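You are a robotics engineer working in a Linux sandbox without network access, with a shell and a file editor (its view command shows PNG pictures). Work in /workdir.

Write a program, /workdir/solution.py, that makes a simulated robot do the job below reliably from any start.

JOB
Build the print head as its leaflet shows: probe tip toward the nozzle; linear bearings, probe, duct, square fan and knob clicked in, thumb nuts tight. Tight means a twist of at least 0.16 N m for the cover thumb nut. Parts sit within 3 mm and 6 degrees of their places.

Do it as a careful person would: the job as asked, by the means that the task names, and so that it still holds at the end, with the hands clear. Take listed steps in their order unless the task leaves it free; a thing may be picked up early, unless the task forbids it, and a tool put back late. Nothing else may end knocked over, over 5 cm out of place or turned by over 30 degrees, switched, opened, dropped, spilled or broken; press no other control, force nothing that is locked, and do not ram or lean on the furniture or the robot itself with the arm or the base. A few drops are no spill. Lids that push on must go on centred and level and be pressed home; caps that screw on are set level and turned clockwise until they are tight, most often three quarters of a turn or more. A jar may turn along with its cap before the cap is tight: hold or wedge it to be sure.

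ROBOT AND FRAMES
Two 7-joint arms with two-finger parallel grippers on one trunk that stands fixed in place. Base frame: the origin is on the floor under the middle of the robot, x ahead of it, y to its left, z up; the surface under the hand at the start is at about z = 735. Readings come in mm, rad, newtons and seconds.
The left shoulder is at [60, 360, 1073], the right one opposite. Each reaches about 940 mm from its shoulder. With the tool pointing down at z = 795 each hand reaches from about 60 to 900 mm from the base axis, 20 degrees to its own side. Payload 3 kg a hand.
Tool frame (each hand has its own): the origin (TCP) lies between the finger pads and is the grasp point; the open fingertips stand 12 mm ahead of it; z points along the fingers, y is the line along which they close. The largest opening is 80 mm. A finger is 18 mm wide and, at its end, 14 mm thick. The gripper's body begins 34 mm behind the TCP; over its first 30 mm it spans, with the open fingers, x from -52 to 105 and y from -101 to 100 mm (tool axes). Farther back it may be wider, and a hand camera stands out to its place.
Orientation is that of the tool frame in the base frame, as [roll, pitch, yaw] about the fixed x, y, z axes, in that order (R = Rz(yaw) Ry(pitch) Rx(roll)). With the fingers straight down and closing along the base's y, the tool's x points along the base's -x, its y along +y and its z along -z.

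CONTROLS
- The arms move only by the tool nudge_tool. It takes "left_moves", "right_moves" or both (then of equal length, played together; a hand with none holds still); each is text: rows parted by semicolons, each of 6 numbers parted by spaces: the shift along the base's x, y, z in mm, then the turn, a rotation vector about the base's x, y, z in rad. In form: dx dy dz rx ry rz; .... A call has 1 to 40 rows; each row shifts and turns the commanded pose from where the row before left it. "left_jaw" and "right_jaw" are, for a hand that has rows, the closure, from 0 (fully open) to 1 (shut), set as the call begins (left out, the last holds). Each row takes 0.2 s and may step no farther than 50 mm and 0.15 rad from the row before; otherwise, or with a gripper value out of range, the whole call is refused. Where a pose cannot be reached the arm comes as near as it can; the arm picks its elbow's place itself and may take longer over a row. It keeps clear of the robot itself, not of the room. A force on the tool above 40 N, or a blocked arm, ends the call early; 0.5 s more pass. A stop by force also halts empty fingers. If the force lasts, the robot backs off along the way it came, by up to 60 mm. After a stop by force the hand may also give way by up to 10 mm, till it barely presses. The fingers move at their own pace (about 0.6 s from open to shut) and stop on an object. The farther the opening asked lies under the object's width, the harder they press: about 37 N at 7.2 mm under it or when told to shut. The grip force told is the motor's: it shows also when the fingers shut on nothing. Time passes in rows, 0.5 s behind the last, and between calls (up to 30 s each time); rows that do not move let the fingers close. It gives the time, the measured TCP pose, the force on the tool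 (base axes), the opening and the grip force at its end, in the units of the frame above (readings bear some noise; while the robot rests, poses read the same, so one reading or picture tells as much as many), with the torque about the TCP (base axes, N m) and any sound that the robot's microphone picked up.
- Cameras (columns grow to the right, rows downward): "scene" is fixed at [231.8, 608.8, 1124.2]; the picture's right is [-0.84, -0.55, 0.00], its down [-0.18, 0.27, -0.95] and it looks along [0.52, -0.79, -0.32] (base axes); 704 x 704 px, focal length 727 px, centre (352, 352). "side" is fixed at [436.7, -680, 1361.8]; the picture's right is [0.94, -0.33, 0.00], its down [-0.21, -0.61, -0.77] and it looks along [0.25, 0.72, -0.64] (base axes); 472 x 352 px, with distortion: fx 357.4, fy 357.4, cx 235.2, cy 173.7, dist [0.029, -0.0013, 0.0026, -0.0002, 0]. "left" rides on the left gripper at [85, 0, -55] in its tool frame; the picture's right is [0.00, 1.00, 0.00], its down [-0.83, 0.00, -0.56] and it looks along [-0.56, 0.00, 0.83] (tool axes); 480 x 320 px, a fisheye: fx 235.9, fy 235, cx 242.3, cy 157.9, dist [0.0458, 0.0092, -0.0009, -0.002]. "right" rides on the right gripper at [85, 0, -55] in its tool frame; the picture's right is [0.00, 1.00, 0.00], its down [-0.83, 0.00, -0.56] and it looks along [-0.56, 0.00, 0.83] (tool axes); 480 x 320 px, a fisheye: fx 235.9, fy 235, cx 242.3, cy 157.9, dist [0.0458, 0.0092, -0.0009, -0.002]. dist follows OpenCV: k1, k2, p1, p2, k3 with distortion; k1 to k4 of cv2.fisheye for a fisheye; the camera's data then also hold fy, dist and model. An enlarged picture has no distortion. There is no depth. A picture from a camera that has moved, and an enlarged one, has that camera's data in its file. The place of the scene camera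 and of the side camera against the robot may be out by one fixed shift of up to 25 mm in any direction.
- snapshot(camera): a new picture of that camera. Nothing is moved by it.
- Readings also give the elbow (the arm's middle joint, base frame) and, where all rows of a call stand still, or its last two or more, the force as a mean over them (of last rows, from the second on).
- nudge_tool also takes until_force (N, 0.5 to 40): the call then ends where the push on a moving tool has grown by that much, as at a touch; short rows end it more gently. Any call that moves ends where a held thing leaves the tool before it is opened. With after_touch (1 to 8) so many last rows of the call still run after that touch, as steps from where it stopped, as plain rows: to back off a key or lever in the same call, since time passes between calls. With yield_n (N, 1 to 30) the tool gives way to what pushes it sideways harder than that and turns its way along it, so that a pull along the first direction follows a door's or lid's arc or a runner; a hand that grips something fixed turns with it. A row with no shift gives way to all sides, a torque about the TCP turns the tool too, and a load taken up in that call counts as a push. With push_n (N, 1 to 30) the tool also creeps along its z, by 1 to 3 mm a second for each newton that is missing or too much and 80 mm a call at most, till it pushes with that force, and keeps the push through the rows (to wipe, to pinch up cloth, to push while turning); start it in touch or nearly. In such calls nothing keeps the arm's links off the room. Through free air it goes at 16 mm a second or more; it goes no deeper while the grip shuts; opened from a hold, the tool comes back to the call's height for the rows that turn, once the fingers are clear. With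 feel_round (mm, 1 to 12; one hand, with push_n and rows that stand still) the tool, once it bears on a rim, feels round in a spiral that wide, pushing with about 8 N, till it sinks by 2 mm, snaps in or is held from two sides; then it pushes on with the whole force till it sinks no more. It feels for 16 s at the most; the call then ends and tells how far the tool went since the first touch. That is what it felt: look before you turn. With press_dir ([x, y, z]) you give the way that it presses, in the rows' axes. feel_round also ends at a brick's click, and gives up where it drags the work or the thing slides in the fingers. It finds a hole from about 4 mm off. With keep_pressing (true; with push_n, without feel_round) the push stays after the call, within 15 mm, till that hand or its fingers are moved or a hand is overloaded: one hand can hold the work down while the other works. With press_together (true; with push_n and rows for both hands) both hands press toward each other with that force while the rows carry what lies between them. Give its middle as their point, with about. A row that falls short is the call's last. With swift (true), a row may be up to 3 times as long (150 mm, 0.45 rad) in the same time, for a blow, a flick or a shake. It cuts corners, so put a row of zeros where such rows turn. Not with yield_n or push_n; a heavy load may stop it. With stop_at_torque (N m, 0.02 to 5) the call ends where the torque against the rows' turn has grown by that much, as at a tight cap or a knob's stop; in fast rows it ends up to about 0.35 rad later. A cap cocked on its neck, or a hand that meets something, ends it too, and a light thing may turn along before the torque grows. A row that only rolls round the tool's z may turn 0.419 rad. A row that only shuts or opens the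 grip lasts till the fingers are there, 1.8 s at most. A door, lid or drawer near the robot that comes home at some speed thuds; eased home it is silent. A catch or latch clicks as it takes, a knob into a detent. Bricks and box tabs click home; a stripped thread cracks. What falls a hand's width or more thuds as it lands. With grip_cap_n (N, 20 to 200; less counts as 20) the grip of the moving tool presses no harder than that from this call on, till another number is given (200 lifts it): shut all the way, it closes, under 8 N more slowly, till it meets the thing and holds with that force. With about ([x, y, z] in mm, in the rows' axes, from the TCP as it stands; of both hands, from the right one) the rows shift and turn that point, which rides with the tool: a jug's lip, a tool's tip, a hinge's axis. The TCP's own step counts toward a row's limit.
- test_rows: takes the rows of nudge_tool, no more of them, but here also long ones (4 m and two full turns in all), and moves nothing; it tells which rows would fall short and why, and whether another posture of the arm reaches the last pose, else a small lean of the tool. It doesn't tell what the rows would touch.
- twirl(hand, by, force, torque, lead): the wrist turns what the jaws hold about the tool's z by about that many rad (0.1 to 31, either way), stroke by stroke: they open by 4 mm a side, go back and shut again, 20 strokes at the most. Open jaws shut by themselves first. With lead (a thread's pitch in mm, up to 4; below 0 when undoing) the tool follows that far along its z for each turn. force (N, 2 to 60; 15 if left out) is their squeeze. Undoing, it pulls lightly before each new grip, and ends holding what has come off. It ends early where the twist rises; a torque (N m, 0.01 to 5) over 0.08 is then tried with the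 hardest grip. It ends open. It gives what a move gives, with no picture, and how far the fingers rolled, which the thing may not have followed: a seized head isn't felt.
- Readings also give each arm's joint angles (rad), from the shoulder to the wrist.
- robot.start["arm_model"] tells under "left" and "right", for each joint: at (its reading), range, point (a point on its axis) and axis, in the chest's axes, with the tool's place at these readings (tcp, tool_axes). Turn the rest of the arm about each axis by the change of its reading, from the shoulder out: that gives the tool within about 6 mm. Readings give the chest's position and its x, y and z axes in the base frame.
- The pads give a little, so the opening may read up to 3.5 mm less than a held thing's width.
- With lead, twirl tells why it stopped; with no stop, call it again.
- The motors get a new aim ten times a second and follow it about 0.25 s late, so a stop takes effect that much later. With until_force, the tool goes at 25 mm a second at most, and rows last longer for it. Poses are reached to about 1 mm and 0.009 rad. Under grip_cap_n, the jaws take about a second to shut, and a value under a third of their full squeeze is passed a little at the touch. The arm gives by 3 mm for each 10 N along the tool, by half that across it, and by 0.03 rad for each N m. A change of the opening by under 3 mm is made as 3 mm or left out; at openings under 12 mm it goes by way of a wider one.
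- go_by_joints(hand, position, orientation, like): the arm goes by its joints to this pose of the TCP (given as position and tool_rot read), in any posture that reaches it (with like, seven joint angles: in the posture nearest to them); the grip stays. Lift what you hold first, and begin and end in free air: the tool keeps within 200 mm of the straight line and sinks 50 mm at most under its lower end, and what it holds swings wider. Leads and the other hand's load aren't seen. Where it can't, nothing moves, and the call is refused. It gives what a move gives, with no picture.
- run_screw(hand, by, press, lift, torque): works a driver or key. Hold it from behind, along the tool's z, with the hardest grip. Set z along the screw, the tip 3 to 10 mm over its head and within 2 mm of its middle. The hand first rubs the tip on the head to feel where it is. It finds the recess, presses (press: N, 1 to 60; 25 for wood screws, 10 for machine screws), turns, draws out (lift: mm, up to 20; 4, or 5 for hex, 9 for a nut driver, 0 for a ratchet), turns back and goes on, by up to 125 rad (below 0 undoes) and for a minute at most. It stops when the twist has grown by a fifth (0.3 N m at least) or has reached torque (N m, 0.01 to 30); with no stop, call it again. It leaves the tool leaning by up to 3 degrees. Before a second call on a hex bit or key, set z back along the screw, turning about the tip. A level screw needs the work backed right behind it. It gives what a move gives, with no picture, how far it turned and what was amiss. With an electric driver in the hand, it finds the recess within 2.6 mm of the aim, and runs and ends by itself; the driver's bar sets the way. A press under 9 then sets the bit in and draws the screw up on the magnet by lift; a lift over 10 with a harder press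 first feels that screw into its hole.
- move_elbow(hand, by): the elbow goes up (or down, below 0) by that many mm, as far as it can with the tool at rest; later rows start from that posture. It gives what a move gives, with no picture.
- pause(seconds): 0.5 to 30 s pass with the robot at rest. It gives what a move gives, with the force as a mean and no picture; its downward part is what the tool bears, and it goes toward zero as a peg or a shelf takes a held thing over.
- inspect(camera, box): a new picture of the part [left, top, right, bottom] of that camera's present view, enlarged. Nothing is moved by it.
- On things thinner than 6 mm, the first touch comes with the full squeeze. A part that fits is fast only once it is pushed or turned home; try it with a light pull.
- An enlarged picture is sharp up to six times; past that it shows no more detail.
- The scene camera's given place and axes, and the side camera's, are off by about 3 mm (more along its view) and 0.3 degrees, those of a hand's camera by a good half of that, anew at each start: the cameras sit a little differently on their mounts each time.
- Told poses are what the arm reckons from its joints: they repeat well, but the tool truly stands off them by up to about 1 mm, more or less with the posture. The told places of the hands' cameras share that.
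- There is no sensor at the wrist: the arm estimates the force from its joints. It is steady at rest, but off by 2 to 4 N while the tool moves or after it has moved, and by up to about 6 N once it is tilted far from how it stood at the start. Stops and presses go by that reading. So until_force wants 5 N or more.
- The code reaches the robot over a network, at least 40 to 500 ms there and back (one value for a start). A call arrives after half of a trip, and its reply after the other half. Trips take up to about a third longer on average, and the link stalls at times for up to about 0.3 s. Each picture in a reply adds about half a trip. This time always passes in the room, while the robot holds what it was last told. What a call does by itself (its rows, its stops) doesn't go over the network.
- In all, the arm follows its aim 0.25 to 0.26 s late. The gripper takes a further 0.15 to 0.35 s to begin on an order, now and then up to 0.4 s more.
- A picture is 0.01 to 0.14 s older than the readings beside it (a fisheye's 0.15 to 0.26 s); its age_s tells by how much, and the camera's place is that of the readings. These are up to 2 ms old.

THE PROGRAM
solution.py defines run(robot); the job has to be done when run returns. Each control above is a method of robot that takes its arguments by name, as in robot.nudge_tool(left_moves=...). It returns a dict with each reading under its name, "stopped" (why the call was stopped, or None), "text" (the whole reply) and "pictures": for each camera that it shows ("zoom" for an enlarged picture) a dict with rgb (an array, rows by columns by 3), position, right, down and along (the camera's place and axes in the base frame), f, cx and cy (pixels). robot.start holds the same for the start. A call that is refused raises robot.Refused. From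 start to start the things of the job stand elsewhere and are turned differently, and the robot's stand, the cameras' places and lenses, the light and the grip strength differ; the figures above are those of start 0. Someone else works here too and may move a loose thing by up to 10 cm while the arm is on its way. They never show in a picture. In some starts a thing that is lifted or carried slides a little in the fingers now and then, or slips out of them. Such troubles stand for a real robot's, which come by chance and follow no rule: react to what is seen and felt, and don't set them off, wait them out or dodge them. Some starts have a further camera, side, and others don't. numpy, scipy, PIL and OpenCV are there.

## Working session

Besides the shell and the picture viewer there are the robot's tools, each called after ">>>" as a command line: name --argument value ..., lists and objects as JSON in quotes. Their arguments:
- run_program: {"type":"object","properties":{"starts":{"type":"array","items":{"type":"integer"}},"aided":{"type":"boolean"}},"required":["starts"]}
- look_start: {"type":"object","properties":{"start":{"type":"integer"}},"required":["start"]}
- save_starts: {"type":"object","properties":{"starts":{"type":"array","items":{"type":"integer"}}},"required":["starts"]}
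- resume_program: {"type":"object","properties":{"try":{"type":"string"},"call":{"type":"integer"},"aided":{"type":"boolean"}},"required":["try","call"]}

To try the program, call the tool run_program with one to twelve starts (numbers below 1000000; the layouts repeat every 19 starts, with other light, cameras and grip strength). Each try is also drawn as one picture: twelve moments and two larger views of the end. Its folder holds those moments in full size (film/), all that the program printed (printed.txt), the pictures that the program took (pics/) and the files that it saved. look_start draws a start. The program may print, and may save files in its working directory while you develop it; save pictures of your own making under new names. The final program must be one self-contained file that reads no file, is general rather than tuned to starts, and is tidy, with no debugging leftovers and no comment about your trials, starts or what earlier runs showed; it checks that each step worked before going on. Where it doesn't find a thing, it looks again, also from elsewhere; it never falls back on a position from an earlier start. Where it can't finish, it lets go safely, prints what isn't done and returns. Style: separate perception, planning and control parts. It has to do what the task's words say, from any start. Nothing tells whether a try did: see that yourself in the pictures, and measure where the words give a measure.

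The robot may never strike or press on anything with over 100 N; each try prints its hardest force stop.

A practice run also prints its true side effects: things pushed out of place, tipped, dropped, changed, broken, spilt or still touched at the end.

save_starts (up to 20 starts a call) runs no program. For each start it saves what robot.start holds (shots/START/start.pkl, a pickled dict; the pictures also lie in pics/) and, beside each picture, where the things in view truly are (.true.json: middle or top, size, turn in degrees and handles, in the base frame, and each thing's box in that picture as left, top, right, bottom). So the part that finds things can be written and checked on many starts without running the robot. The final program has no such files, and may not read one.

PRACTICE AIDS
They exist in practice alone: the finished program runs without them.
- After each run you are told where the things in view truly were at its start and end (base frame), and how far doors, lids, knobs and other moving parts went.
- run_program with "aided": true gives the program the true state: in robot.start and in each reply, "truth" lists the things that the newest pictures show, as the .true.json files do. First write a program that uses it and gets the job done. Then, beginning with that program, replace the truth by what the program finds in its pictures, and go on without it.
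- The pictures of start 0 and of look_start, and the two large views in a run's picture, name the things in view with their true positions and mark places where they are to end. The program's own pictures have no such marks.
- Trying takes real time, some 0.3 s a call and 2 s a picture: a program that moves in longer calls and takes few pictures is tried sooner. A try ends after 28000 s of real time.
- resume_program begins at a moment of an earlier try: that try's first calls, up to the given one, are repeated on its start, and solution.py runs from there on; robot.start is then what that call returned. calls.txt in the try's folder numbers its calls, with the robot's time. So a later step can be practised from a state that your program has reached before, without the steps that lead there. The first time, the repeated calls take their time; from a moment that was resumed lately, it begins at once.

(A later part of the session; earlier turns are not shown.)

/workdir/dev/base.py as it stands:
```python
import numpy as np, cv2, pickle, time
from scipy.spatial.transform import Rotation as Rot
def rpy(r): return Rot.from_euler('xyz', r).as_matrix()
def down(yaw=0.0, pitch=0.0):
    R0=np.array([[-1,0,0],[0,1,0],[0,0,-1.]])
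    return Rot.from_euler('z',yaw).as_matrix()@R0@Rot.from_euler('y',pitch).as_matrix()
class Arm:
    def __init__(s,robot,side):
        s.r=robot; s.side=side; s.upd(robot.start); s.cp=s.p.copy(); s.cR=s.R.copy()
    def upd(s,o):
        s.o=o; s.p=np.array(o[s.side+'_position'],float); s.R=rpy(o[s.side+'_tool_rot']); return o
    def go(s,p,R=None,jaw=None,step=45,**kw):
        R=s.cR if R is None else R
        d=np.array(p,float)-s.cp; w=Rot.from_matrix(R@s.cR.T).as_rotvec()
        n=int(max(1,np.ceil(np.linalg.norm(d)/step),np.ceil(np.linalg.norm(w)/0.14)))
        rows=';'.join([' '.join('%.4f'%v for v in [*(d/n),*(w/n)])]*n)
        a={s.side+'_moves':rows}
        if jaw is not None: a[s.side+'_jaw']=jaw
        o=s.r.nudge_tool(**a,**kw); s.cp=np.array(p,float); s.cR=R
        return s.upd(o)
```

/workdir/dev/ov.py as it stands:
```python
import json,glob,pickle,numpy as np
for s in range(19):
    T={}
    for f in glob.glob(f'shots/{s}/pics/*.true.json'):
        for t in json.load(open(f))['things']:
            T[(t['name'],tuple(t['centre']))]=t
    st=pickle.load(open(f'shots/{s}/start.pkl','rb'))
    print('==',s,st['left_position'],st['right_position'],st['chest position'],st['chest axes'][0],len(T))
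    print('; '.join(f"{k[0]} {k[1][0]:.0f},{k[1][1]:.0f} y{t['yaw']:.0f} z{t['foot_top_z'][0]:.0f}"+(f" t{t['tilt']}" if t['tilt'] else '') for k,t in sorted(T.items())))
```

```bash
cd /workdir; ls -R runs/002_start4; head -c 5000 runs/002_start4/printed.txt; cat runs/002_start4/calls.txt
```

```text
runs/002_start4:
calls.txt
film
film.png
pics
printed.txt
solution.py

runs/002_start4/film:
00_0s.png
01_0s.png
02_0s.png
03_5s.png
04_5s.png
05_5s.png
06_5s.png
07_5s.png
08_5s.png
09_6s.png
10_6s.png
11_6s.png

runs/002_start4/pics:
000_left.json
000_left.png
000_right.json
000_right.png
000_scene.json
000_scene.png
000_side.json
000_side.png
002_left.json
002_left.png
004_left.json
004_left.png
005_zoom.json
005_zoom.png
006_zoom.json
006_zoom.png
007_zoom.json
007_zoom.png
009_zoom.json
009_zoom.png
['Refused', 'start']
dict_keys(['stopped', 'text', 'time_s', 'left_position', 'left_tool_rot', 'left_force', 'left_moment', 'left_grip_width', 'left_gripper_force', 'left_joint angles', 'left_elbow', 'right_position', 'right_tool_rot', 'right_force', 'right_moment', 'right_grip_width', 'right_gripper_force', 'right_joint angles', 'right_elbow', 'chest position', 'chest axes', 'truth', 'pictures', 'arm_model'])
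[{'name': 'head carriage', 'centre': [484.0, -4.0, 767.0], 'size': [128.0, 152.0, 64.0], 'yaw': -93.0, 'tilt': 0, 'foot_top_z': [735.0, 799.0]}, {'name': 'extruder motor', 'centre': [507.0, 171.0, 763.0], 'size': [42.0, 42.0, 57.0], 'yaw': 69.0, 'tilt': 0, 'foot_top_z': [735.0, 792.0]}, {'name': 'extruder body', 'centre': [516.0, 261.0, 744.0], 'size': [100.0, 38.0, 18.0], 'yaw': 164.0, 'tilt': 0, 'foot_top_z': [735.0, 753.0]}, {'name': 'drive gear', 'centre': [561.0, 123.0, 742.0], 'size': [14.0, 14.0, 14.0], 'yaw': 178.0, 'tilt': 0, 'foot_top_z': [735.0, 749.0]}, {'name': 'idler wheel', 'centre': [354.0, 19.0, 740.0], 'size': [16.0, 16.0, 10.0], 'yaw': 5.0, 'tilt': 0, 'foot_top_z': [735.0, 745.0]}, {'name': 'extruder cover', 'centre': [378.0, 221.0, 738.0], 'size': [100.0, 32.0, 7.0], 'yaw': -46.0, 'tilt': 0, 'foot_top_z': [735.0, 742.0]}, {'name': 'hot end', 'centre': [622.0, -9.0, 743.0], 'size': [22.0, 52.0, 16.0], 'yaw': 104.0, 'tilt': 0, 'foot_top_z': [735.0, 751.0]}, {'name': 'round blower', 'centre': [583.0, -195.0, 742.0], 'size': [50.0, 51.0, 15.0], 'yaw': 97.0, 'tilt': 0, 'foot_top_z': [735.0, 750.0]}, {'name': 'cover thumb nut', 'centre': [607.0, 188.0, 741.0], 'size': [23.0, 23.0, 13.0], 'yaw': 125.0, 'tilt': 0, 'foot_top_z': [735.0, 748.0]}, {'name': 'cover thumb nut', 'centre': [603.0, 77.0, 741.0], 'size': [23.0, 23.0, 13.0], 'yaw': 120.0, 'tilt': 0, 'foot_top_z': [735.0, 748.0]}, {'name': 'feed knob', 'centre': [362.0, -314.0, 740.0], 'size': [24.0, 24.0, 10.0], 'yaw': 47.0, 'tilt': 0, 'foot_top_z': [735.0, 745.0]}, {'name': 'square fan', 'centre': [504.0, -288.0, 740.0], 'size': [41.0, 41.0, 10.0], 'yaw': 157.0, 'tilt': 0, 'foot_top_z': [735.0, 745.0]}, {'name': 'air duct', 'centre': [444.0, -146.0, 746.0], 'size': [38.0, 16.0, 23.0], 'yaw': -62.0, 'tilt':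 0, 'foot_top_z': [735.0, 758.0]}, {'name': 'bed probe', 'centre': [341.0, -84.0, 741.0], 'size': [12.0, 44.0, 12.0], 'yaw': -109.0, 'tilt': 0, 'foot_top_z': [735.0, 747.0]}, {'name': 'linear bearing', 'centre': [298.0, -254.0, 742.0], 'size': [24.0, 15.0, 15.0], 'yaw': -5.0, 'tilt': 0, 'foot_top_z': [735.0, 750.0]}, {'name': 'linear bearing', 'centre': [303.0, 30.0, 742.0], 'size': [24.0, 15.0, 15.0], 'yaw': -54.0, 'tilt': 0, 'foot_top_z': [735.0, 750.0]}]
time_s: 1.7
left_position: [559.4, 19.3, 960.2]
left_tool_rot: [3.138, 0.0, 3.14]
left_force: [-2.6, -1.5, -0.2]
left_moment: [0.19, -0.3, -0.09]
left_grip_width: 80.0
left_gripper_force: 0.0
left_joint angles: [0.41, 0.3, 0.201, 1.976, -0.08, 0.876, 0.653]
left_elbow: [210.1, 276.9, 1351.2]
right_position: [579.0, -221.3, 995.3]
right_tool_rot: [3.14, 0.002, 3.14]
right_force: [-0.9, -0.8, 1.2]
right_moment: [0.03, 0.02, 0.13]
right_grip_width: 80.0
right_gripper_force: 0.1
right_joint angles: [0.178, 0.058, 0.084, 2.204, -0.005, 0.876, 0.265]
right_elbow: [158.1, -335.0, 1383.9]
left joints allow a turn about the tool's z of: [4.887, -1.396]
chest position: [-0.4, 0.0, 1073.1]
chest axes: [[1.0, -0.0001, 0.0002], [0.0001, 1.0, -0.0002], [-0.0002, 0.0002, 1.0]] dict_keys(['stopped', 'text', 'time_s', 'left_position', 'left_tool_rot', 'left_force', 'left_moment', 'left_grip_width', 'left_gripper_force', 'left_joint angles', 'left_elbow', 'right_position', 'right_tool_rot', 'right_force', 'right_moment', 'right_grip_width', 'right_gripper_force', 'right_joint angles', 'right_elbow', "left joints allow a turn about the tool's z of", 'chest position', 'chest axes', 'truth', 'pictures']) dict_keys([]) 1.2378034591674805
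taken dict_keys(['stopped', 'text', 'taken', 'truth', 'pictures']) 1.0094523429870605
time_s: 3.6
left_position: [600.0, 20.1, 929.8]
left_tool_rot: [-3.138, 0.353, -3.138]
left_force: [-2.5, -2.8, 0.9]
left_moment: [0.21, -0.03, 0.08]
left_grip_width: 80.0
left_gripper_force: 0.0
left_joint angles: [0.527, 0.347, 0.044, 2.08, -0.464, 0.456, 0.96]
left_elbow: [218.0, 264.0, 1342.0]
right_position: [579.2, -221.2, 995.2]
right_tool_rot: [3.14, 0.002, 3.14]
right_force: [0.8, 0.6, 0.7]
right_moment: [-0.16, 0.25, 0.06]
right_grip_width: 80.0
right_gripper_force: 0.0
right_joint angles: [0.178, 0.059, 0.084, 2.204, -0.005, 0.876, 0.265]
right_elbow: [158.1, -335.0, 1383.9]
left joints allow a turn about the tool's z of: [4.887, -2.094]
chest position: [-0.2, 0.1, 1073.1]
chest axes: [[1.0, 0.0, 0.0], [0.0, 1.0, -0.0002], [0.0, 0.0002, 1.0]]
1.69 times; it has an f, cx and cy of its own {'position': array([500.5,  18.8, 951.7]), 'right': array([-0.0011,  1.    , -0.0048]), 'down': array([0.5805, 0.0045, 0.8143]), 'along': array([ 0.8143, -0.0018, -0.5805]), 'f': 397.9, '1 1.7 s nudge_tool
2 2.0 s snapshot
3 3.6 s nudge_tool
4 4.0 s snapshot
5 4.4 s inspect
6 4.8 s inspect
7 5.3 s inspect
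8 5.8 s inspect
```

View /workdir/runs/002_start4/film.png

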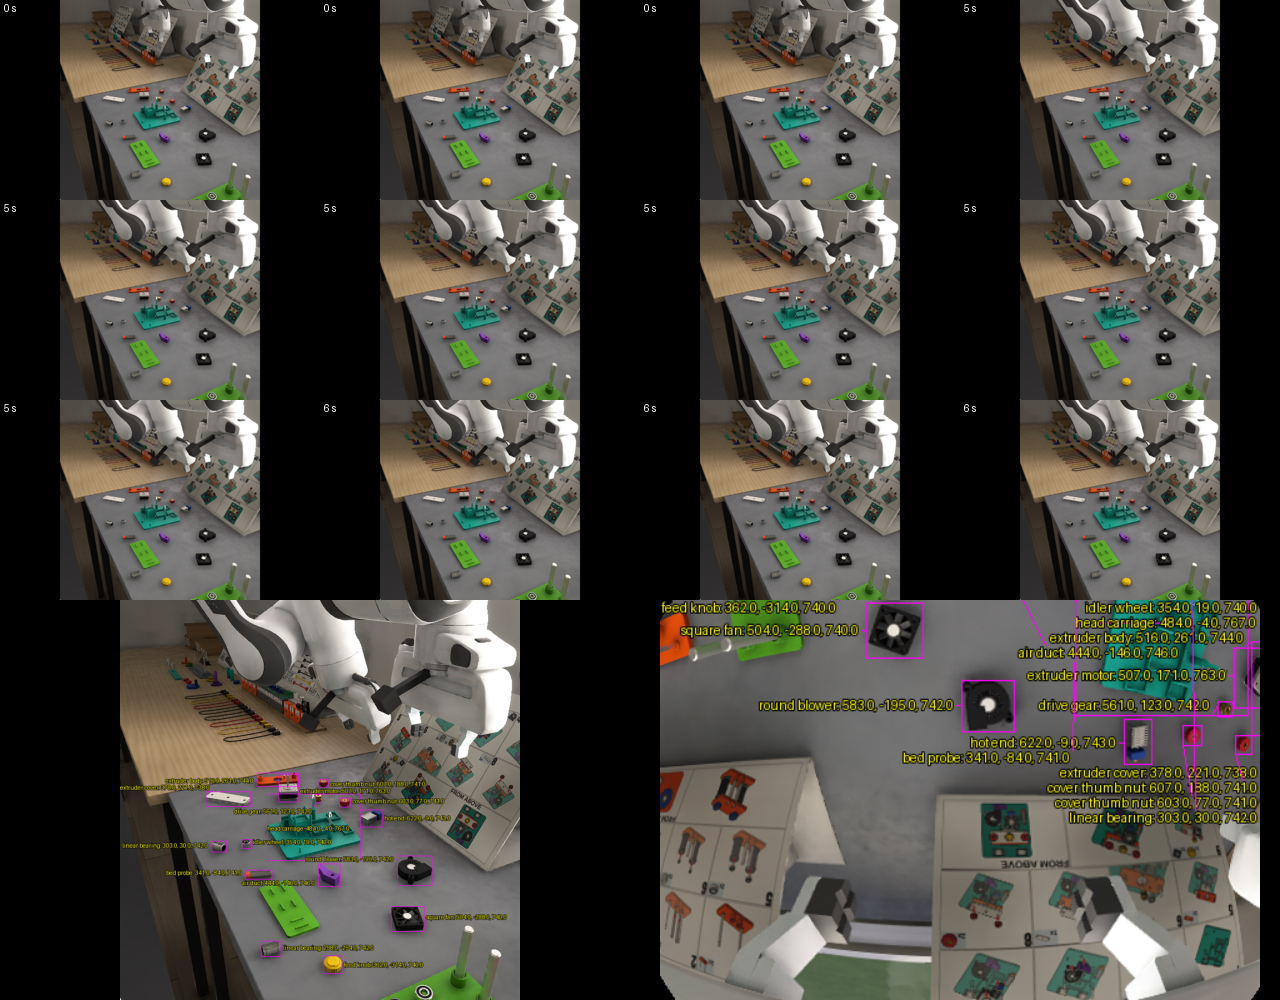

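```bash
cd /workdir; cat > dev/mont.py <<'E'
import sys
from PIL import Image, ImageDraw
import os
def mont(out,files,cols=3,rot=False,size=None):
    ims=[Image.open(f).convert('RGB') for f in files]
    if rot: ims=[i.rotate(180) for i in ims]
    if size: ims=[i.resize((size,int(size*i.height/i.width)),Image.LANCZOS) for i in ims]
    w=max(i.width for i in ims); h=max(i.height for i in ims)
    W=Image.new('RGB',(w*cols,h*((len(ims)+cols-1)//cols)))
    for k,i in enumerate(ims):
        ImageDraw.Draw(i).text((2,2),os.path.basename(files[k])[:-4],fill=(255,255,0))
        W.paste(i,((k%cols)*w,(k//cols)*h))
    W.save(out)
if __name__=='__main__':
    a=sys.argv[1:]
    mont(a[0],a[4:],int(a[1]),int(a[2]),int(a[3]))
E
R=runs/002_start4/pics; python3 dev/mont.py pics/m1.png 3 1 0 $R/002_left.png $R/004_left.png $R/005_zoom.png $R/006_zoom.png $R/007_zoom.png
```

```text
(no output)
```

View /workdir/pics/m1.png

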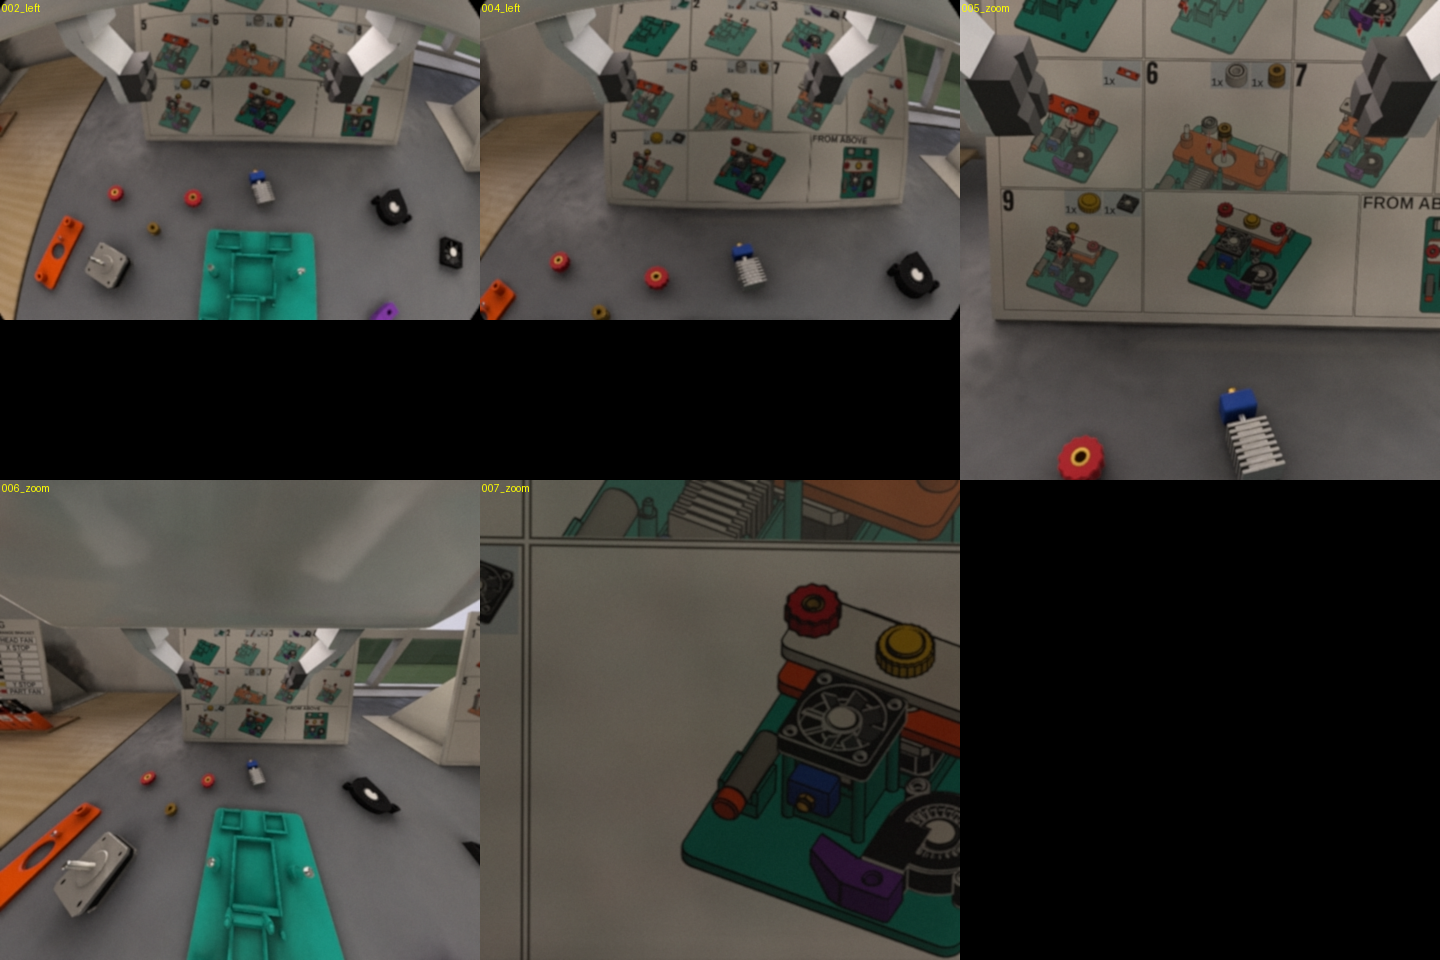

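```bash
cd /workdir; cat >> dev/base.py <<'E'
def cam_axes(c): return np.array([c['right'],c['down'],c['along']],float)
def project(c,P):
    P=np.asarray(P,float); q=(P-np.array(c['position']))@cam_axes(c).T
    x=q[...,0]/q[...,2]; y=q[...,1]/q[...,2]
    if c.get('model')=='fisheye':
        r=np.hypot(q[...,0],q[...,1])+1e-9; th=np.arctan2(r,q[...,2]); k=c['dist']
        d=th*(1+k[0]*th**2+k[1]*th**4+k[2]*th**6+k[3]*th**8); x=q[...,0]/r*d; y=q[...,1]/r*d
    return np.stack([c['cx']+c['f']*x,c['cy']+c.get('fy',c['f'])*y],-1)
def ray(c,uv):
    uv=np.asarray(uv,float); x=(uv[...,0]-c['cx'])/c['f']; y=(uv[...,1]-c['cy'])/c.get('fy',c['f'])
    if c.get('model')=='fisheye':
        d=np.hypot(x,y)+1e-9; th=d.copy(); k=c['dist']
        for _ in range(8): th=d/(1+k[0]*th**2+k[1]*th**4+k[2]*th**6+k[3]*th**8)
        v=np.stack([x/d*np.sin(th),y/d*np.sin(th),np.cos(th)],-1)
    else:
        v=np.stack([x,y,np.ones_like(x)],-1); v/=np.linalg.norm(v,axis=-1,keepdims=True)
    return v@cam_axes(c)
def onz(c,uv,z):
    d=ray(c,uv); p=np.array(c['position']); return p+d*((z-p[2])/d[...,2])[...,None]
def tri(obs):
    A=np.zeros((3,3)); b=np.zeros(3)
    for c,uv in obs:
        d=ray(c,uv); M=np.eye(3)-np.outer(d,d); A+=M; b+=M@np.array(c['position'])
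    return np.linalg.solve(A,b)
def handcam(robot,arm):
    c=dict(robot.start['pictures'][arm.side]); p0=np.array(robot.start[arm.side+'_position']); R0=rpy(robot.start[arm.side+'_tool_rot'])
    T=arm.R@R0.T
    c['position']=arm.p+T@(c['position']-p0)
    for k in ('right','down','along'): c[k]=T@c[k]
    return c
def zoom(robot,arm,P,rad):
    c=handcam(robot,arm); u=project(c,P); h=rad/np.linalg.norm(np.array(P)-c['position'])*c['f']
    b=[int(round(v)) for v in (max(0,u[0]-h),max(0,u[1]-h),min(480,u[0]+h),min(320,u[1]+h))]
    return robot.inspect(camera=arm.side,box=b)['pictures']['zoom']
def view_pose(P,dist,yaw,tilt):
    """camera looks at P from dist; tilt: angle of view from straight down"""
    R=down(yaw,0.596-tilt); al=R@np.array([-0.5616,0,0.8275])
    return np.array(P)-al*dist-R@np.array([85,0,-55.]),R
E
python3 - <<'E'
import json,sys
sys.path.insert(0,'dev')
from base import *
a=json.load(open('runs/002_start4/pics/002_left.json'));b=json.load(open('runs/002_start4/pics/004_left.json'))
f=lambda x,y:(479-x,319-y)
for u,v in [((145,140),(610-480,203)),((402,143),(907-480,205)),((215,22),(693-480,66)),((290,22),(778-480,66))]:
    print(tri([(a,f(*u)),(b,f(*v))]))
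E
```

```text
[729.08864187 178.21837188 709.59672914]
[ 722.33892416 -305.18863592  706.66027475]
[776.32179388  46.3269855  890.82598525]
[772.14533644 -50.96849953 894.27598436]
```

```bash
cd /workdir; cat dev/base.py > solution.py; cat >> solution.py <<'E'
def run(robot):
    L=Arm(robot,'left'); R=Arm(robot,'right')
    R.go([450,-430,1050])
    o=L.go([590,-30,960],down(0,-0.75))
    c=robot.snapshot(camera='left')['pictures']['left']
    for x,z in ((822,975),(772,880),(722,790)):
        for y in (115,15,-85,-185):
            zoom(robot,L,[x,y,z],72)
    L.go([520,0,960],down(0,0))
    C=[484,-4,750]
    for yaw,tilt in ((0,0),(0,0.6),(1.2,0.6),(-1.2,0.6),(-2.2,0.6),(-3.0,0.6)):
        p,Rm=view_pose(C,230,yaw,tilt)
        o=L.go(p,Rm); print(p,L.p,o['stopped'],o['left_joint angles'])
        zoom(robot,L,C,95)
E
```

```text
(no output)
```

>>> run_program --starts '[4]'

```text
start 4: the program ran to its end; ended at 31 s after 28 calls; force stops 0; side effects: none; picture: runs/003_start4/film.png
truly, at the start (base frame, mm): head carriage middle [484.0, -4.0, 767.0], turned -93.0 degrees; extruder motor middle [507.0, 171.0, 763.0], turned 69.0 degrees; extruder body middle [516.0, 261.0, 744.0], turned 164.0 degrees; drive gear middle [561.0, 123.0, 742.0], turned 178.0 degrees; idler wheel middle [354.0, 19.0, 740.0], turned 5.0 degrees; extruder cover middle [378.0, 221.0, 738.0], turned -46.0 degrees; hot end middle [622.0, -9.0, 743.0], turned 104.0 degrees; round blower middle [583.0, -195.0, 742.0], turned 97.0 degrees; cover thumb nut middle [607.0, 188.0, 741.0], turned 125.0 degrees; cover thumb nut middle [603.0, 77.0, 741.0], turned 120.0 degrees; feed knob middle [362.0, -314.0, 740.0], turned 47.0 degrees; square fan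 middle [504.0, -288.0, 740.0], turned 157.0 degrees; air duct middle [444.0, -146.0, 746.0], turned -62.0 degrees; bed probe middle [341.0, -84.0, 741.0], turned -109.0 degrees; linear bearing middle [298.0, -254.0, 742.0], turned -5.0 degrees; linear bearing middle [303.0, 30.0, 742.0], turned -54.0 degrees
truly, at the end (base frame, mm): head carriage middle [484.0, -4.0, 767.0], turned -93.0 degrees; extruder motor middle [507.0, 171.0, 763.0], turned 69.0 degrees; extruder body middle [516.0, 261.0, 744.0], turned 164.0 degrees; drive gear middle [561.0, 123.0, 742.0], turned 178.0 degrees; idler wheel middle [354.0, 19.0, 740.0], turned 5.0 degrees; extruder cover middle [378.0, 221.0, 738.0], turned -46.0 degrees; hot end middle [622.0, -9.0, 743.0], turned 104.0 degrees; round blower middle [583.0, -195.0, 742.0], turned 97.0 degrees; cover thumb nut middle [607.0, 188.0, 741.0], turned 125.0 degrees; cover thumb nut middle [603.0, 77.0, 741.0], turned 120.0 degrees; feed knob middle [362.0, -314.0, 740.0], turned 47.0 degrees; square fan middle [504.0, -288.0, 740.0], turned 157.0 degrees; air duct middle [444.0, -146.0, 746.0], turned -62.0 degrees; bed probe middle [341.0, -84.0, 741.0], turned -109.0 degrees; linear bearing middle [298.0, -254.0, 742.0], turned -5.0 degrees; linear bearing middle [303.0, 30.0, 742.0], turned -54.0 degrees
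[523.40999039  -4.         886.78640468] [522.7  -4.2 887.3] None [0.288, 0.672, 0.342, 1.602, 0.12, 1.396, 0.559]
[439.29105479  -4.         885.14724587] [438.5  -4.1 885.4] None [0.454, 0.237, 0.307, 2.314, -0.131, 0.597, 0.859]
[467.79936701 -45.67048443 885.14724587] [467.  -45.6 885. ] None [0.663, 0.347, 0.12, 2.126, -0.075, 0.675, 2.039]
[467.79936701  37.67048443 885.14724587] [467.5  37.3 885.6] None [0.206, 0.239, 0.452, 2.334, -0.185, 0.595, -0.4]
[510.31126421  32.14702142 885.14724587] [509.7  31.5 885.4] None [0.058, 0.361, 0.571, 2.187, -0.305, 0.674, -1.361]
[528.26152029   2.30932671 885.14724587] [528.4   1.4 885.6] None [-0.01, 0.487, 0.684, 2.049, -0.44, 0.759, -2.054]
```

```bash
cd /workdir; ls runs/003_start4/pics/*zoom.png | wc -l; R=runs/003_start4/pics; python3 - <<'E'
import glob,sys,numpy as np
sys.path.insert(0,'dev')
from mont import mont
from PIL import Image
f=sorted(glob.glob('runs/003_start4/pics/*zoom.png'))
mont('pics/leaf.png',f[:12],4,True)
a=np.array(Image.open('pics/leaf.png')).astype(float); Image.fromarray(np.clip(a*1.8,0,255).astype('uint8')).save('pics/leaf.png')
mont('pics/car.png',f[12:],3,True)
E
```

```text
18
```

View /workdir/pics/leaf.png

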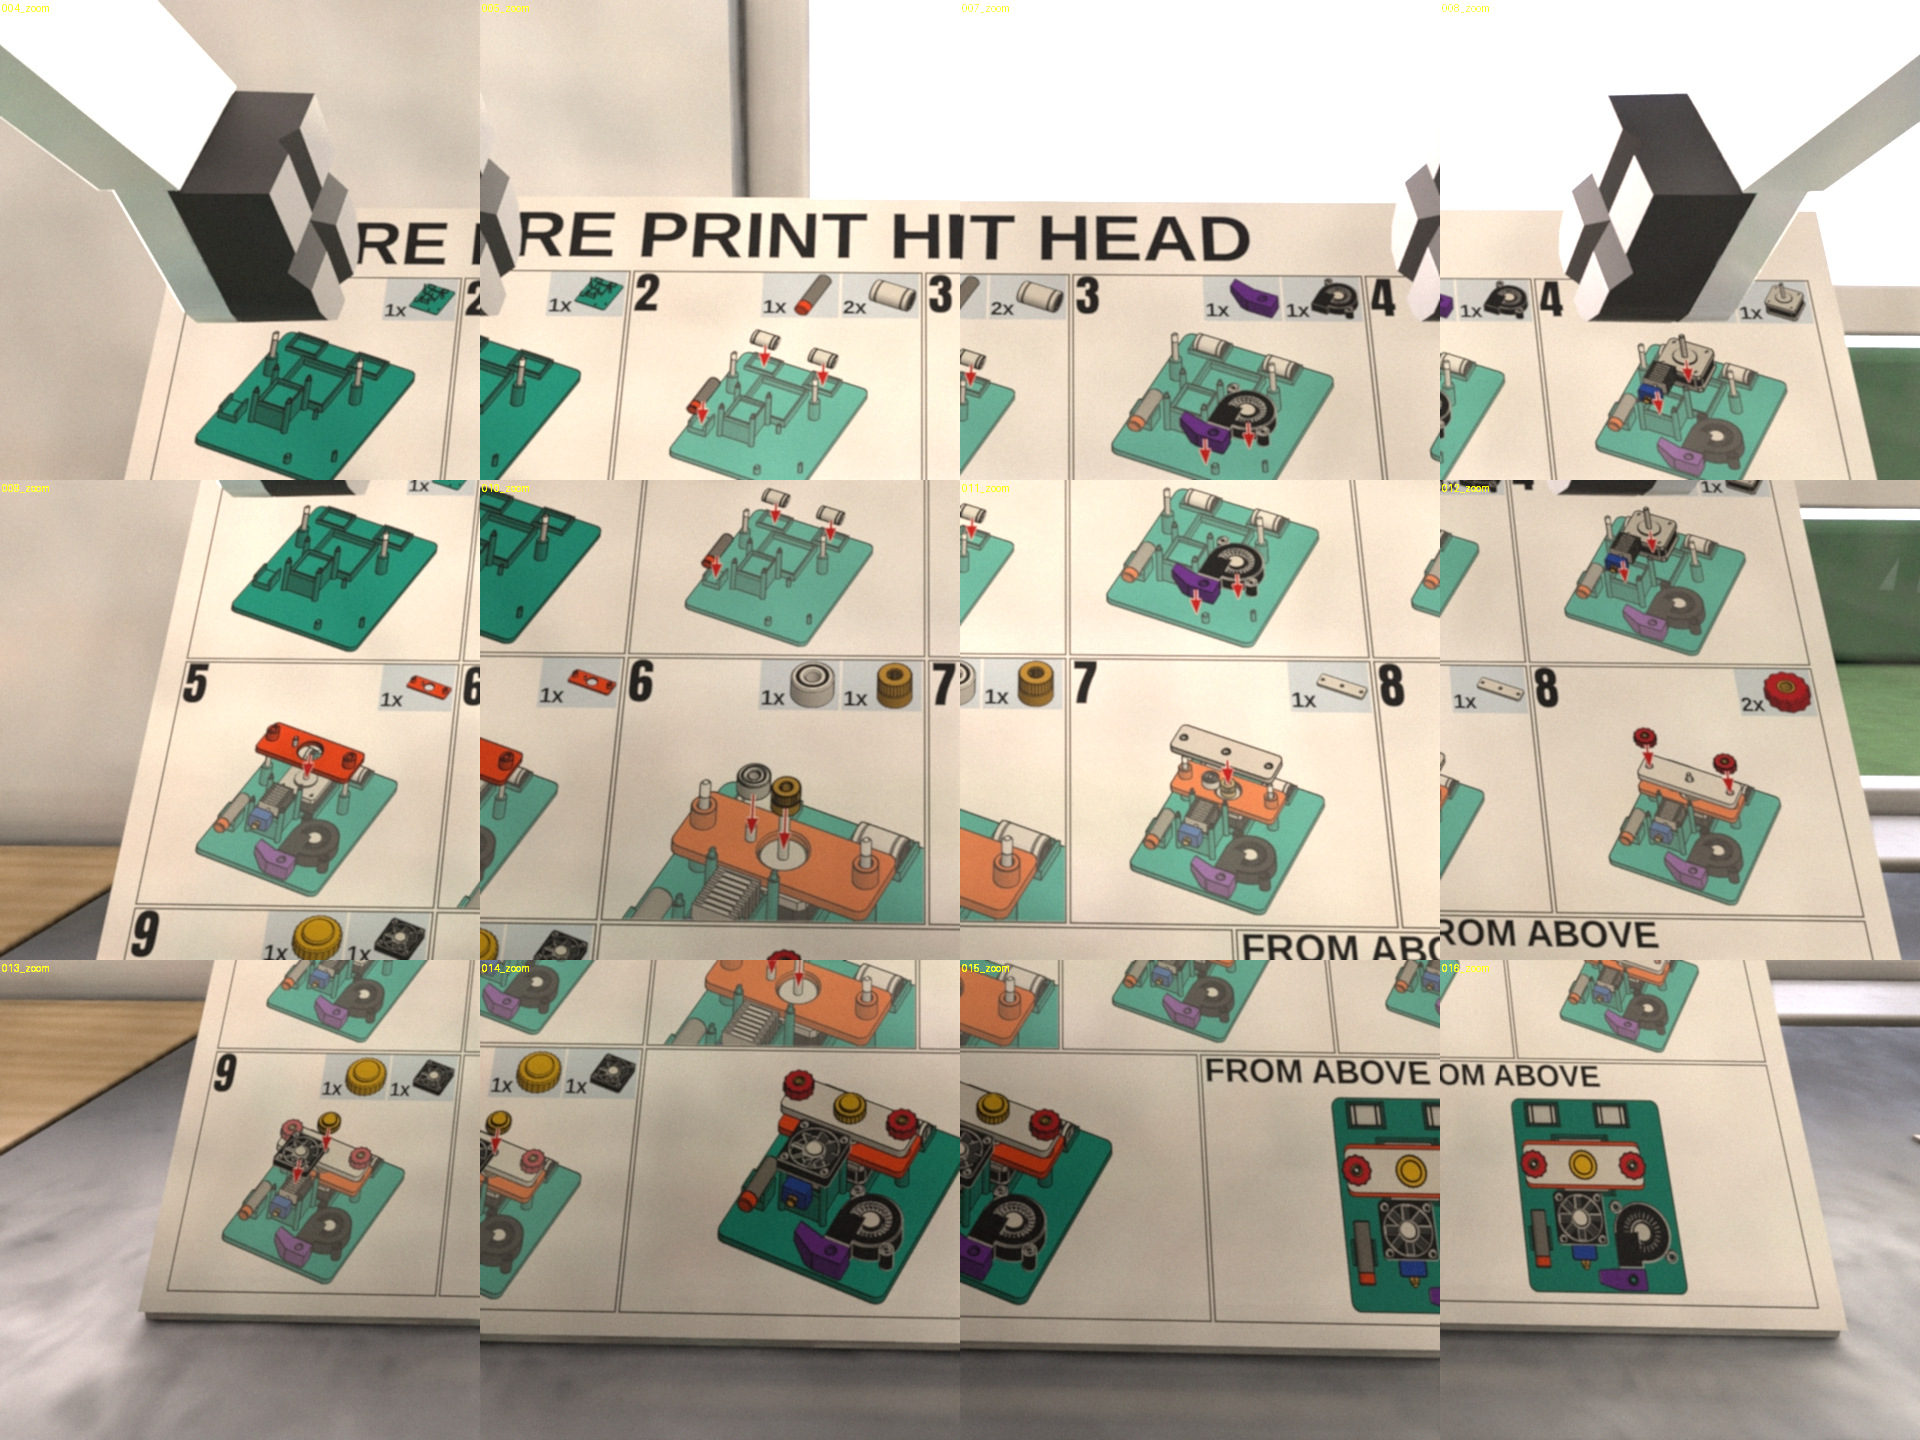

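View /workdir/pics/car.png

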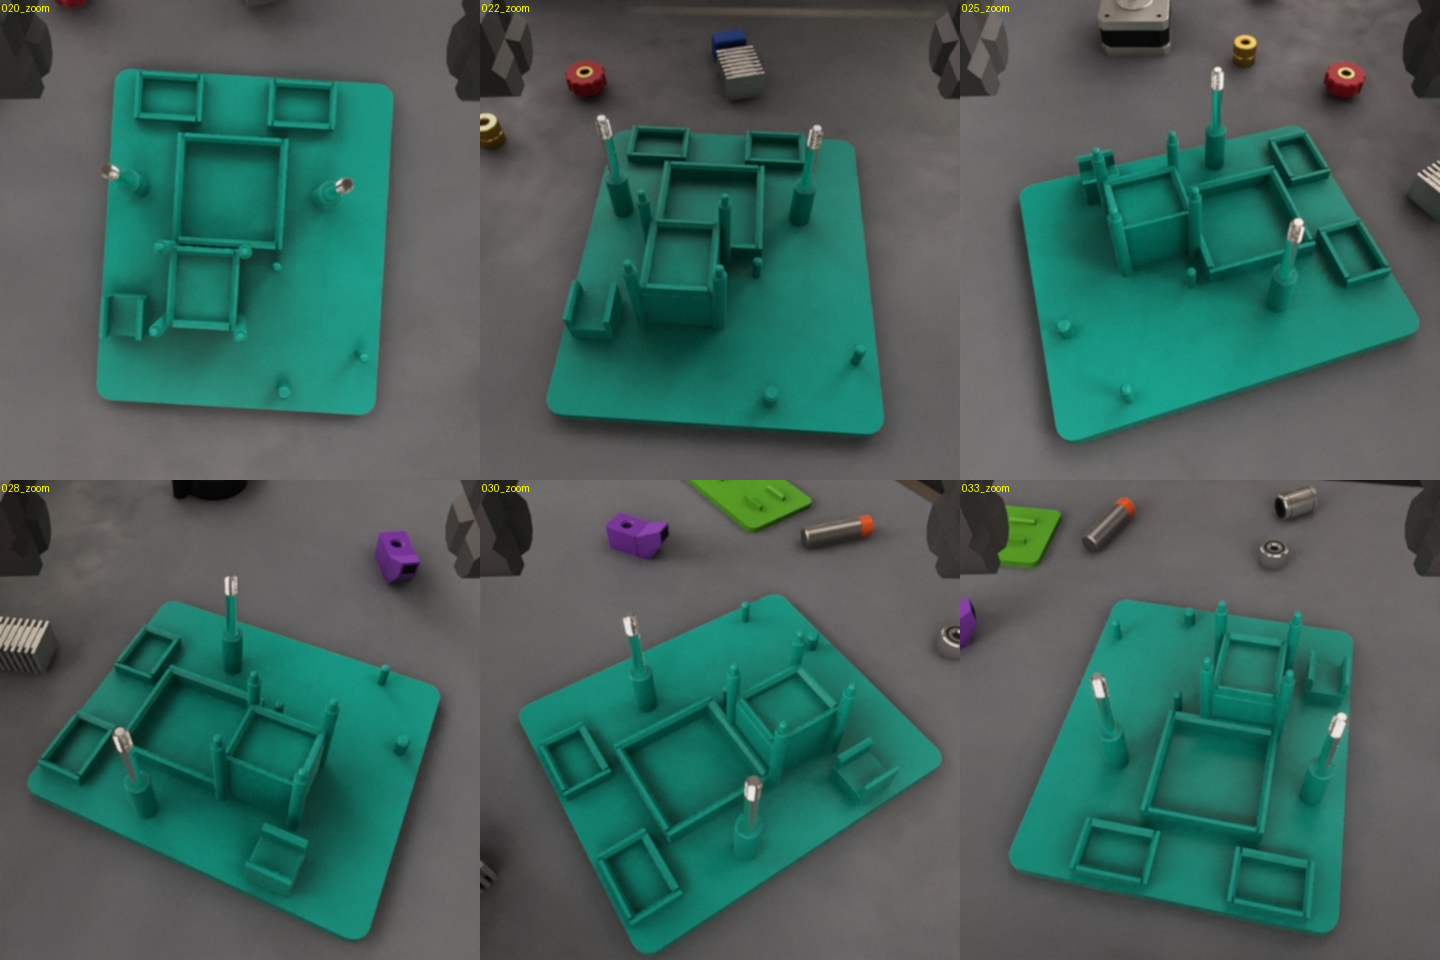

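```bash
cd /workdir
cat dev/base.py > solution.py; cat >> solution.py <<'E'
def run(robot):
    L=Arm(robot,'left'); R=Arm(robot,'right')
    R.go([300,-560,1100])
    T=robot.start['truth']; D=[]
    o=L.go([590,-30,960],down(0,-0.75))
    o=L.go([620,-160,880],down(0,-0.5))
    zoom(robot,L,[722,-172,790],50)
    o=L.go([620,-30,880],down(0,-0.5))
    zoom(robot,L,[722,-35,790],50)
    L.go([520,0,960],down(0,0))
    for t in T:
        C=np.array(t['centre']); rad=max(t['size'])*0.68
        dist=200
        views=((0,0),(0.5,0.75),(-1.1,0.75),(-2.7,0.75))
        if C[0]>570: views=((0,0),(1.0,0.75),(-0.3,0.75),(-1.6,0.75))
        if t['name']=='head carriage': continue
        for yaw,tilt in views:
            p,Rm=view_pose(C,dist,yaw,tilt)
            o=L.go(p,Rm); 
            if np.linalg.norm(p-L.p)>2: print(t['name'],p,L.p,o['stopped'],o['left_joint angles'])
            D.append((t,L.p,L.R,zoom(robot,L,C,max(rad,25))))
        L.go(L.cp+[0,0,40],down(0,0))
    t=T[0]; yaw0=np.radians(t['yaw']); Rz=Rot.from_euler('z',yaw0).as_matrix()
    for yaw,tilt in ((0,0),(1.4,0.75),(-0.05,0.75),(-1.6,0.75),(-3.1,0.75),(-3.1,0)):
        for q in ([-30,38,0],[30,38,0],[-30,-38,0],[30,-38,0]):
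            C=np.array(t['centre'])+Rz@q; C[2]=755
            p,Rm=view_pose(C,200,yaw,tilt)
            o=L.go(p,Rm)
            D.append((t,L.p,L.R,zoom(robot,L,C,50)))
    pickle.dump(D,open('parts4.pkl','wb'))
E
```

```text
(no output)
```

>>> run_program --starts '[4]' --aided true

```text
start 4: the program ran to its end; ended at 329 s after 190 calls; force stops 0; side effects: none; picture: runs/004_start4/film.png
truly, at the start (base frame, mm): head carriage middle [484.0, -4.0, 767.0], turned -93.0 degrees; extruder motor middle [507.0, 171.0, 763.0], turned 69.0 degrees; extruder body middle [516.0, 261.0, 744.0], turned 164.0 degrees; drive gear middle [561.0, 123.0, 742.0], turned 178.0 degrees; idler wheel middle [354.0, 19.0, 740.0], turned 5.0 degrees; extruder cover middle [378.0, 221.0, 738.0], turned -46.0 degrees; hot end middle [622.0, -9.0, 743.0], turned 104.0 degrees; round blower middle [583.0, -195.0, 742.0], turned 97.0 degrees; cover thumb nut middle [607.0, 188.0, 741.0], turned 125.0 degrees; cover thumb nut middle [603.0, 77.0, 741.0], turned 120.0 degrees; feed knob middle [362.0, -314.0, 740.0], turned 47.0 degrees; square fan middle [504.0, -288.0, 740.0], turned 157.0 degrees; air duct middle [444.0, -146.0, 746.0], turned -62.0 degrees; bed probe middle [341.0, -84.0, 741.0], turned -109.0 degrees; linear bearing middle [298.0, -254.0, 742.0], turned -5.0 degrees; linear bearing middle [303.0, 30.0, 742.0], turned -54.0 degrees
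truly, at the end (base frame, mm): head carriage middle [484.0, -4.0, 767.0], turned -93.0 degrees; extruder motor middle [507.0, 171.0, 763.0], turned 69.0 degrees; extruder body middle [516.0, 261.0, 744.0], turned 164.0 degrees; drive gear middle [561.0, 123.0, 742.0], turned 178.0 degrees; idler wheel middle [354.0, 19.0, 740.0], turned 5.0 degrees; extruder cover middle [378.0, 221.0, 738.0], turned -46.0 degrees; hot end middle [622.0, -9.0, 743.0], turned 104.0 degrees; round blower middle [583.0, -195.0, 742.0], turned 97.0 degrees; cover thumb nut middle [607.0, 188.0, 741.0], turned 125.0 degrees; cover thumb nut middle [603.0, 77.0, 741.0], turned 120.0 degrees; feed knob middle [362.0, -314.0, 740.0], turned 47.0 degrees; square fan middle [504.0, -288.0, 740.0], turned 157.0 degrees; air duct middle [444.0, -146.0, 746.0], turned -62.0 degrees; bed probe middle [341.0, -84.0, 741.0], turned -109.0 degrees; linear bearing middle [298.0, -254.0, 742.0], turned -5.0 degrees; linear bearing middle [303.0, 30.0, 742.0], turned -54.0 degrees
65.43332113 -309.06907269  845.00160883] [ 462.9 -235.6  854.1] None [1.018, 0.792, 0.03, 1.464, -0.454, 0.934, 1.812]
square fan [ 484.06603969 -248.83455898  845.00160883] [ 481.7 -175.5  853.7] None [0.391, 0.675, 0.496, 1.913, -0.614, 0.34, 0.182]
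square fan [ 543.73080311 -269.21815164  845.00160883] [ 541.9 -195.7  854.5] None [0.211, 1.189, 0.956, 1.197, -0.586, 1.206, -1.674]
air duct [ 483.41800422 -146.          852.78414369] [481.6 -73.4 862.4] None [0.274, 0.681, 0.527, 1.726, -0.056, 1.124, 0.764]
air duct [ 405.43332113 -167.06907269  851.00160883] [404.  -94.7 859.9] None [0.808, 0.401, 0.173, 2.128, -0.653, 0.702, 1.979]
air duct [ 424.06603969 -106.83455898  851.00160883] [422.9 -34.8 859.9] None [0.072, 0.379, 0.625, 2.429, -0.705, 0.12, 0.202]
air duct [ 483.73080311 -127.21815164  851.00160883] [482.6 -54.  859.9] None [-0.332, 1.007, 1.159, 1.916, -0.712, 1.002, -1.576]
bed probe [380.41800422 -84.         847.78414369] [379.2 -11.6 857.1] None [0.016, 0.454, 0.766, 2.21, -0.042, 0.908, 0.792]
bed probe [ 302.43332113 -105.06907269  846.00160883] [301.2 -32.  854.9] None [2.33, 0.473, -1.148, 2.519, 0.211, 0.485, 1.517]
bed probe [321.06603969 -44.83455898 846.00160883] [321.   27.8 855.2] None [0.297, 0.124, 0.421, 2.794, -0.681, -0.105, 0.283]
bed probe [380.73080311 -65.21815164 846.00160883] [380.2   7.5 854.4] None [-0.616, 0.944, 1.295, 2.342, -0.833, 0.864, -1.435]
linear bearing [ 337.41800422 -254.          848.78414369] [ 336.6 -181.7  857.1] None [0.248, 0.838, 0.887, 1.784, -0.323, 1.038, 1.201]
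linear bearing [ 259.43332113 -275.06907269  847.00160883] [ 259.3 -203.1  855.9] None [1.398, 0.499, -0.105, 1.958, -0.382, 0.815, 2.075]
linear bearing [ 278.06603969 -214.83455898  847.00160883] [ 278.8 -143.1  855.4] None [0.885, 0.333, 0.185, 2.396, -0.674, 0.096, 0.595]
linear bearing [ 337.73080311 -235.21815164  847.00160883] [ 338.9 -162.9  855.8] None [-0.005, 0.885, 1.068, 2.009, -0.609, 0.785, -1.358]
linear bearing [342.41800422  30.         848.78414369] [342.9 102.4 857.8] None [0.325, 0.108, 0.328, 2.546, 0.272, 0.85, 0.415]
linear bearing [264.43332113   8.93092731 847.00160883] [265.8  81.1 855.2] None [0.201, -0.12, 0.803, 2.861, -0.632, 0.428, 2.068]
linear bearing [283.06603969  69.16544102 847.00160883] [284.7 141.4 855. ] None [-0.264, -0.527, 1.398, 2.972, 1.789, 0.485, -1.641]
linear bearing [342.73080311  48.78184836 847.00160883] [345.1 121.4 855. ] None [-1.021, -0.267, 1.689, 2.656, 0.838, 0.81, -2.761]
```

```bash
cd /workdir; head -8 runs/004_start4/printed.txt; python3 - <<'E'
s=open('dev/base.py').read()
s=s.replace("""        return s.upd(o)
""","""        s.upd(o)
        if np.linalg.norm(s.p-s.cp)>3 or o['stopped']: s.cp=s.p.copy(); s.cR=s.R.copy(); print('SHORT',np.round(p),s.p,o['stopped'],[l for l in o['text'].split('\\n') if not l.startswith(('left_','right_','chest','time'))])
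        return o
""")
open('dev/base.py','w').write(s)
E
cat dev/base.py > solution.py; cat >> solution.py <<'E'
def run(robot):
    L=Arm(robot,'left'); R=Arm(robot,'right')
    R.go([300,-560,1100])
    T=robot.start['truth']; D=[]
    t=T[0]; yaw0=np.radians(t['yaw']); Rz=Rot.from_euler('z',yaw0).as_matrix()
    for yaw,tilt in ((0,0),(1.4,0.75),(-0.05,0.75),(-1.6,0.75),(-3.1,0.75),(-3.1,0)):
        for q in ([-30,38,0],[30,38,0],[-30,-38,0],[30,-38,0]):
            C=np.array(t['centre'])+Rz@q; C[2]=755
            p,Rm=view_pose(C,200,yaw,tilt)
            o=L.go(p,Rm)
            D.append((t,L.p,L.R,zoom(robot,L,C,50)))
    L.go(L.cp+[0,0,40],down(-1.5,0));L.go(L.cp,down(0,0))
    for A in (L,R):
      for t in T[1:]:
        C=np.array(t['centre']); rad=max(t['size'])*0.68
        if (C[1]>-100)!=(A is L): continue
        dist=200
        views=((0,0),(0.5,0.75),(-1.1,0.75),(-2.7,0.75))
        if C[0]>570: views=((0,0),(1.0,0.75),(-0.3,0.75),(-1.6,0.75))
        for yaw,tilt in views:
            p,Rm=view_pose(C,dist,yaw,tilt)
            o=A.go(p,Rm); 
            D.append((t,A.p,A.R,zoom(robot,A,C,max(rad,25))))
        A.go(A.cp+[0,0,40],down(0,0))
      if A is L: L.go([300,500,1000]); R.go([450,-250,1000])
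    pickle.dump(D,open('parts4.pkl','wb'))
E
```

```text
drive gear [600.41800422 123.         848.78414369] [602.1 121.7 848.9] None [0.014, 0.812, 0.433, 1.497, -0.084, 1.452, 0.445]
drive gear [522.43332113 101.93092731 847.00160883] [524.4 100.8 846.2] None [0.311, 0.328, 0.192, 2.32, -0.45, 0.459, 1.393]
drive gear [541.06603969 162.16544102 847.00160883] [543.  160.4 846.6] None [-0.403, 0.403, 0.714, 2.384, -0.412, 0.368, -0.468]
drive gear [600.73080311 141.78184836 847.00160883] [603.7 140.4 846.4] None [-0.541, 0.792, 0.963, 1.96, -0.675, 0.915, -1.927]
idler wheel [393.41800422  19.         846.78414369] [395.4  16.8 846.7] None [0.005, 0.527, 0.688, 2.122, 0.047, 1.073, 0.665]
idler wheel [315.43332113  -2.06907269 845.00160883] [318.   -2.8 844.7] None [0.503, 0.18, 0.433, 2.559, -0.539, 0.461, 1.913]
idler wheel [334.06603969  58.16544102 845.00160883] [337.2  56.7 844. ] None [-0.12, 0.134, 0.853, 2.77, -0.337, 0.148, -0.054]
idler wheel [393.73080311  37.78184836 845.00160883] [397.2  35.8 845. ] None [-0.487, 0.567, 1.129, 2.429, -0.66, 0.639, -1.543]
```

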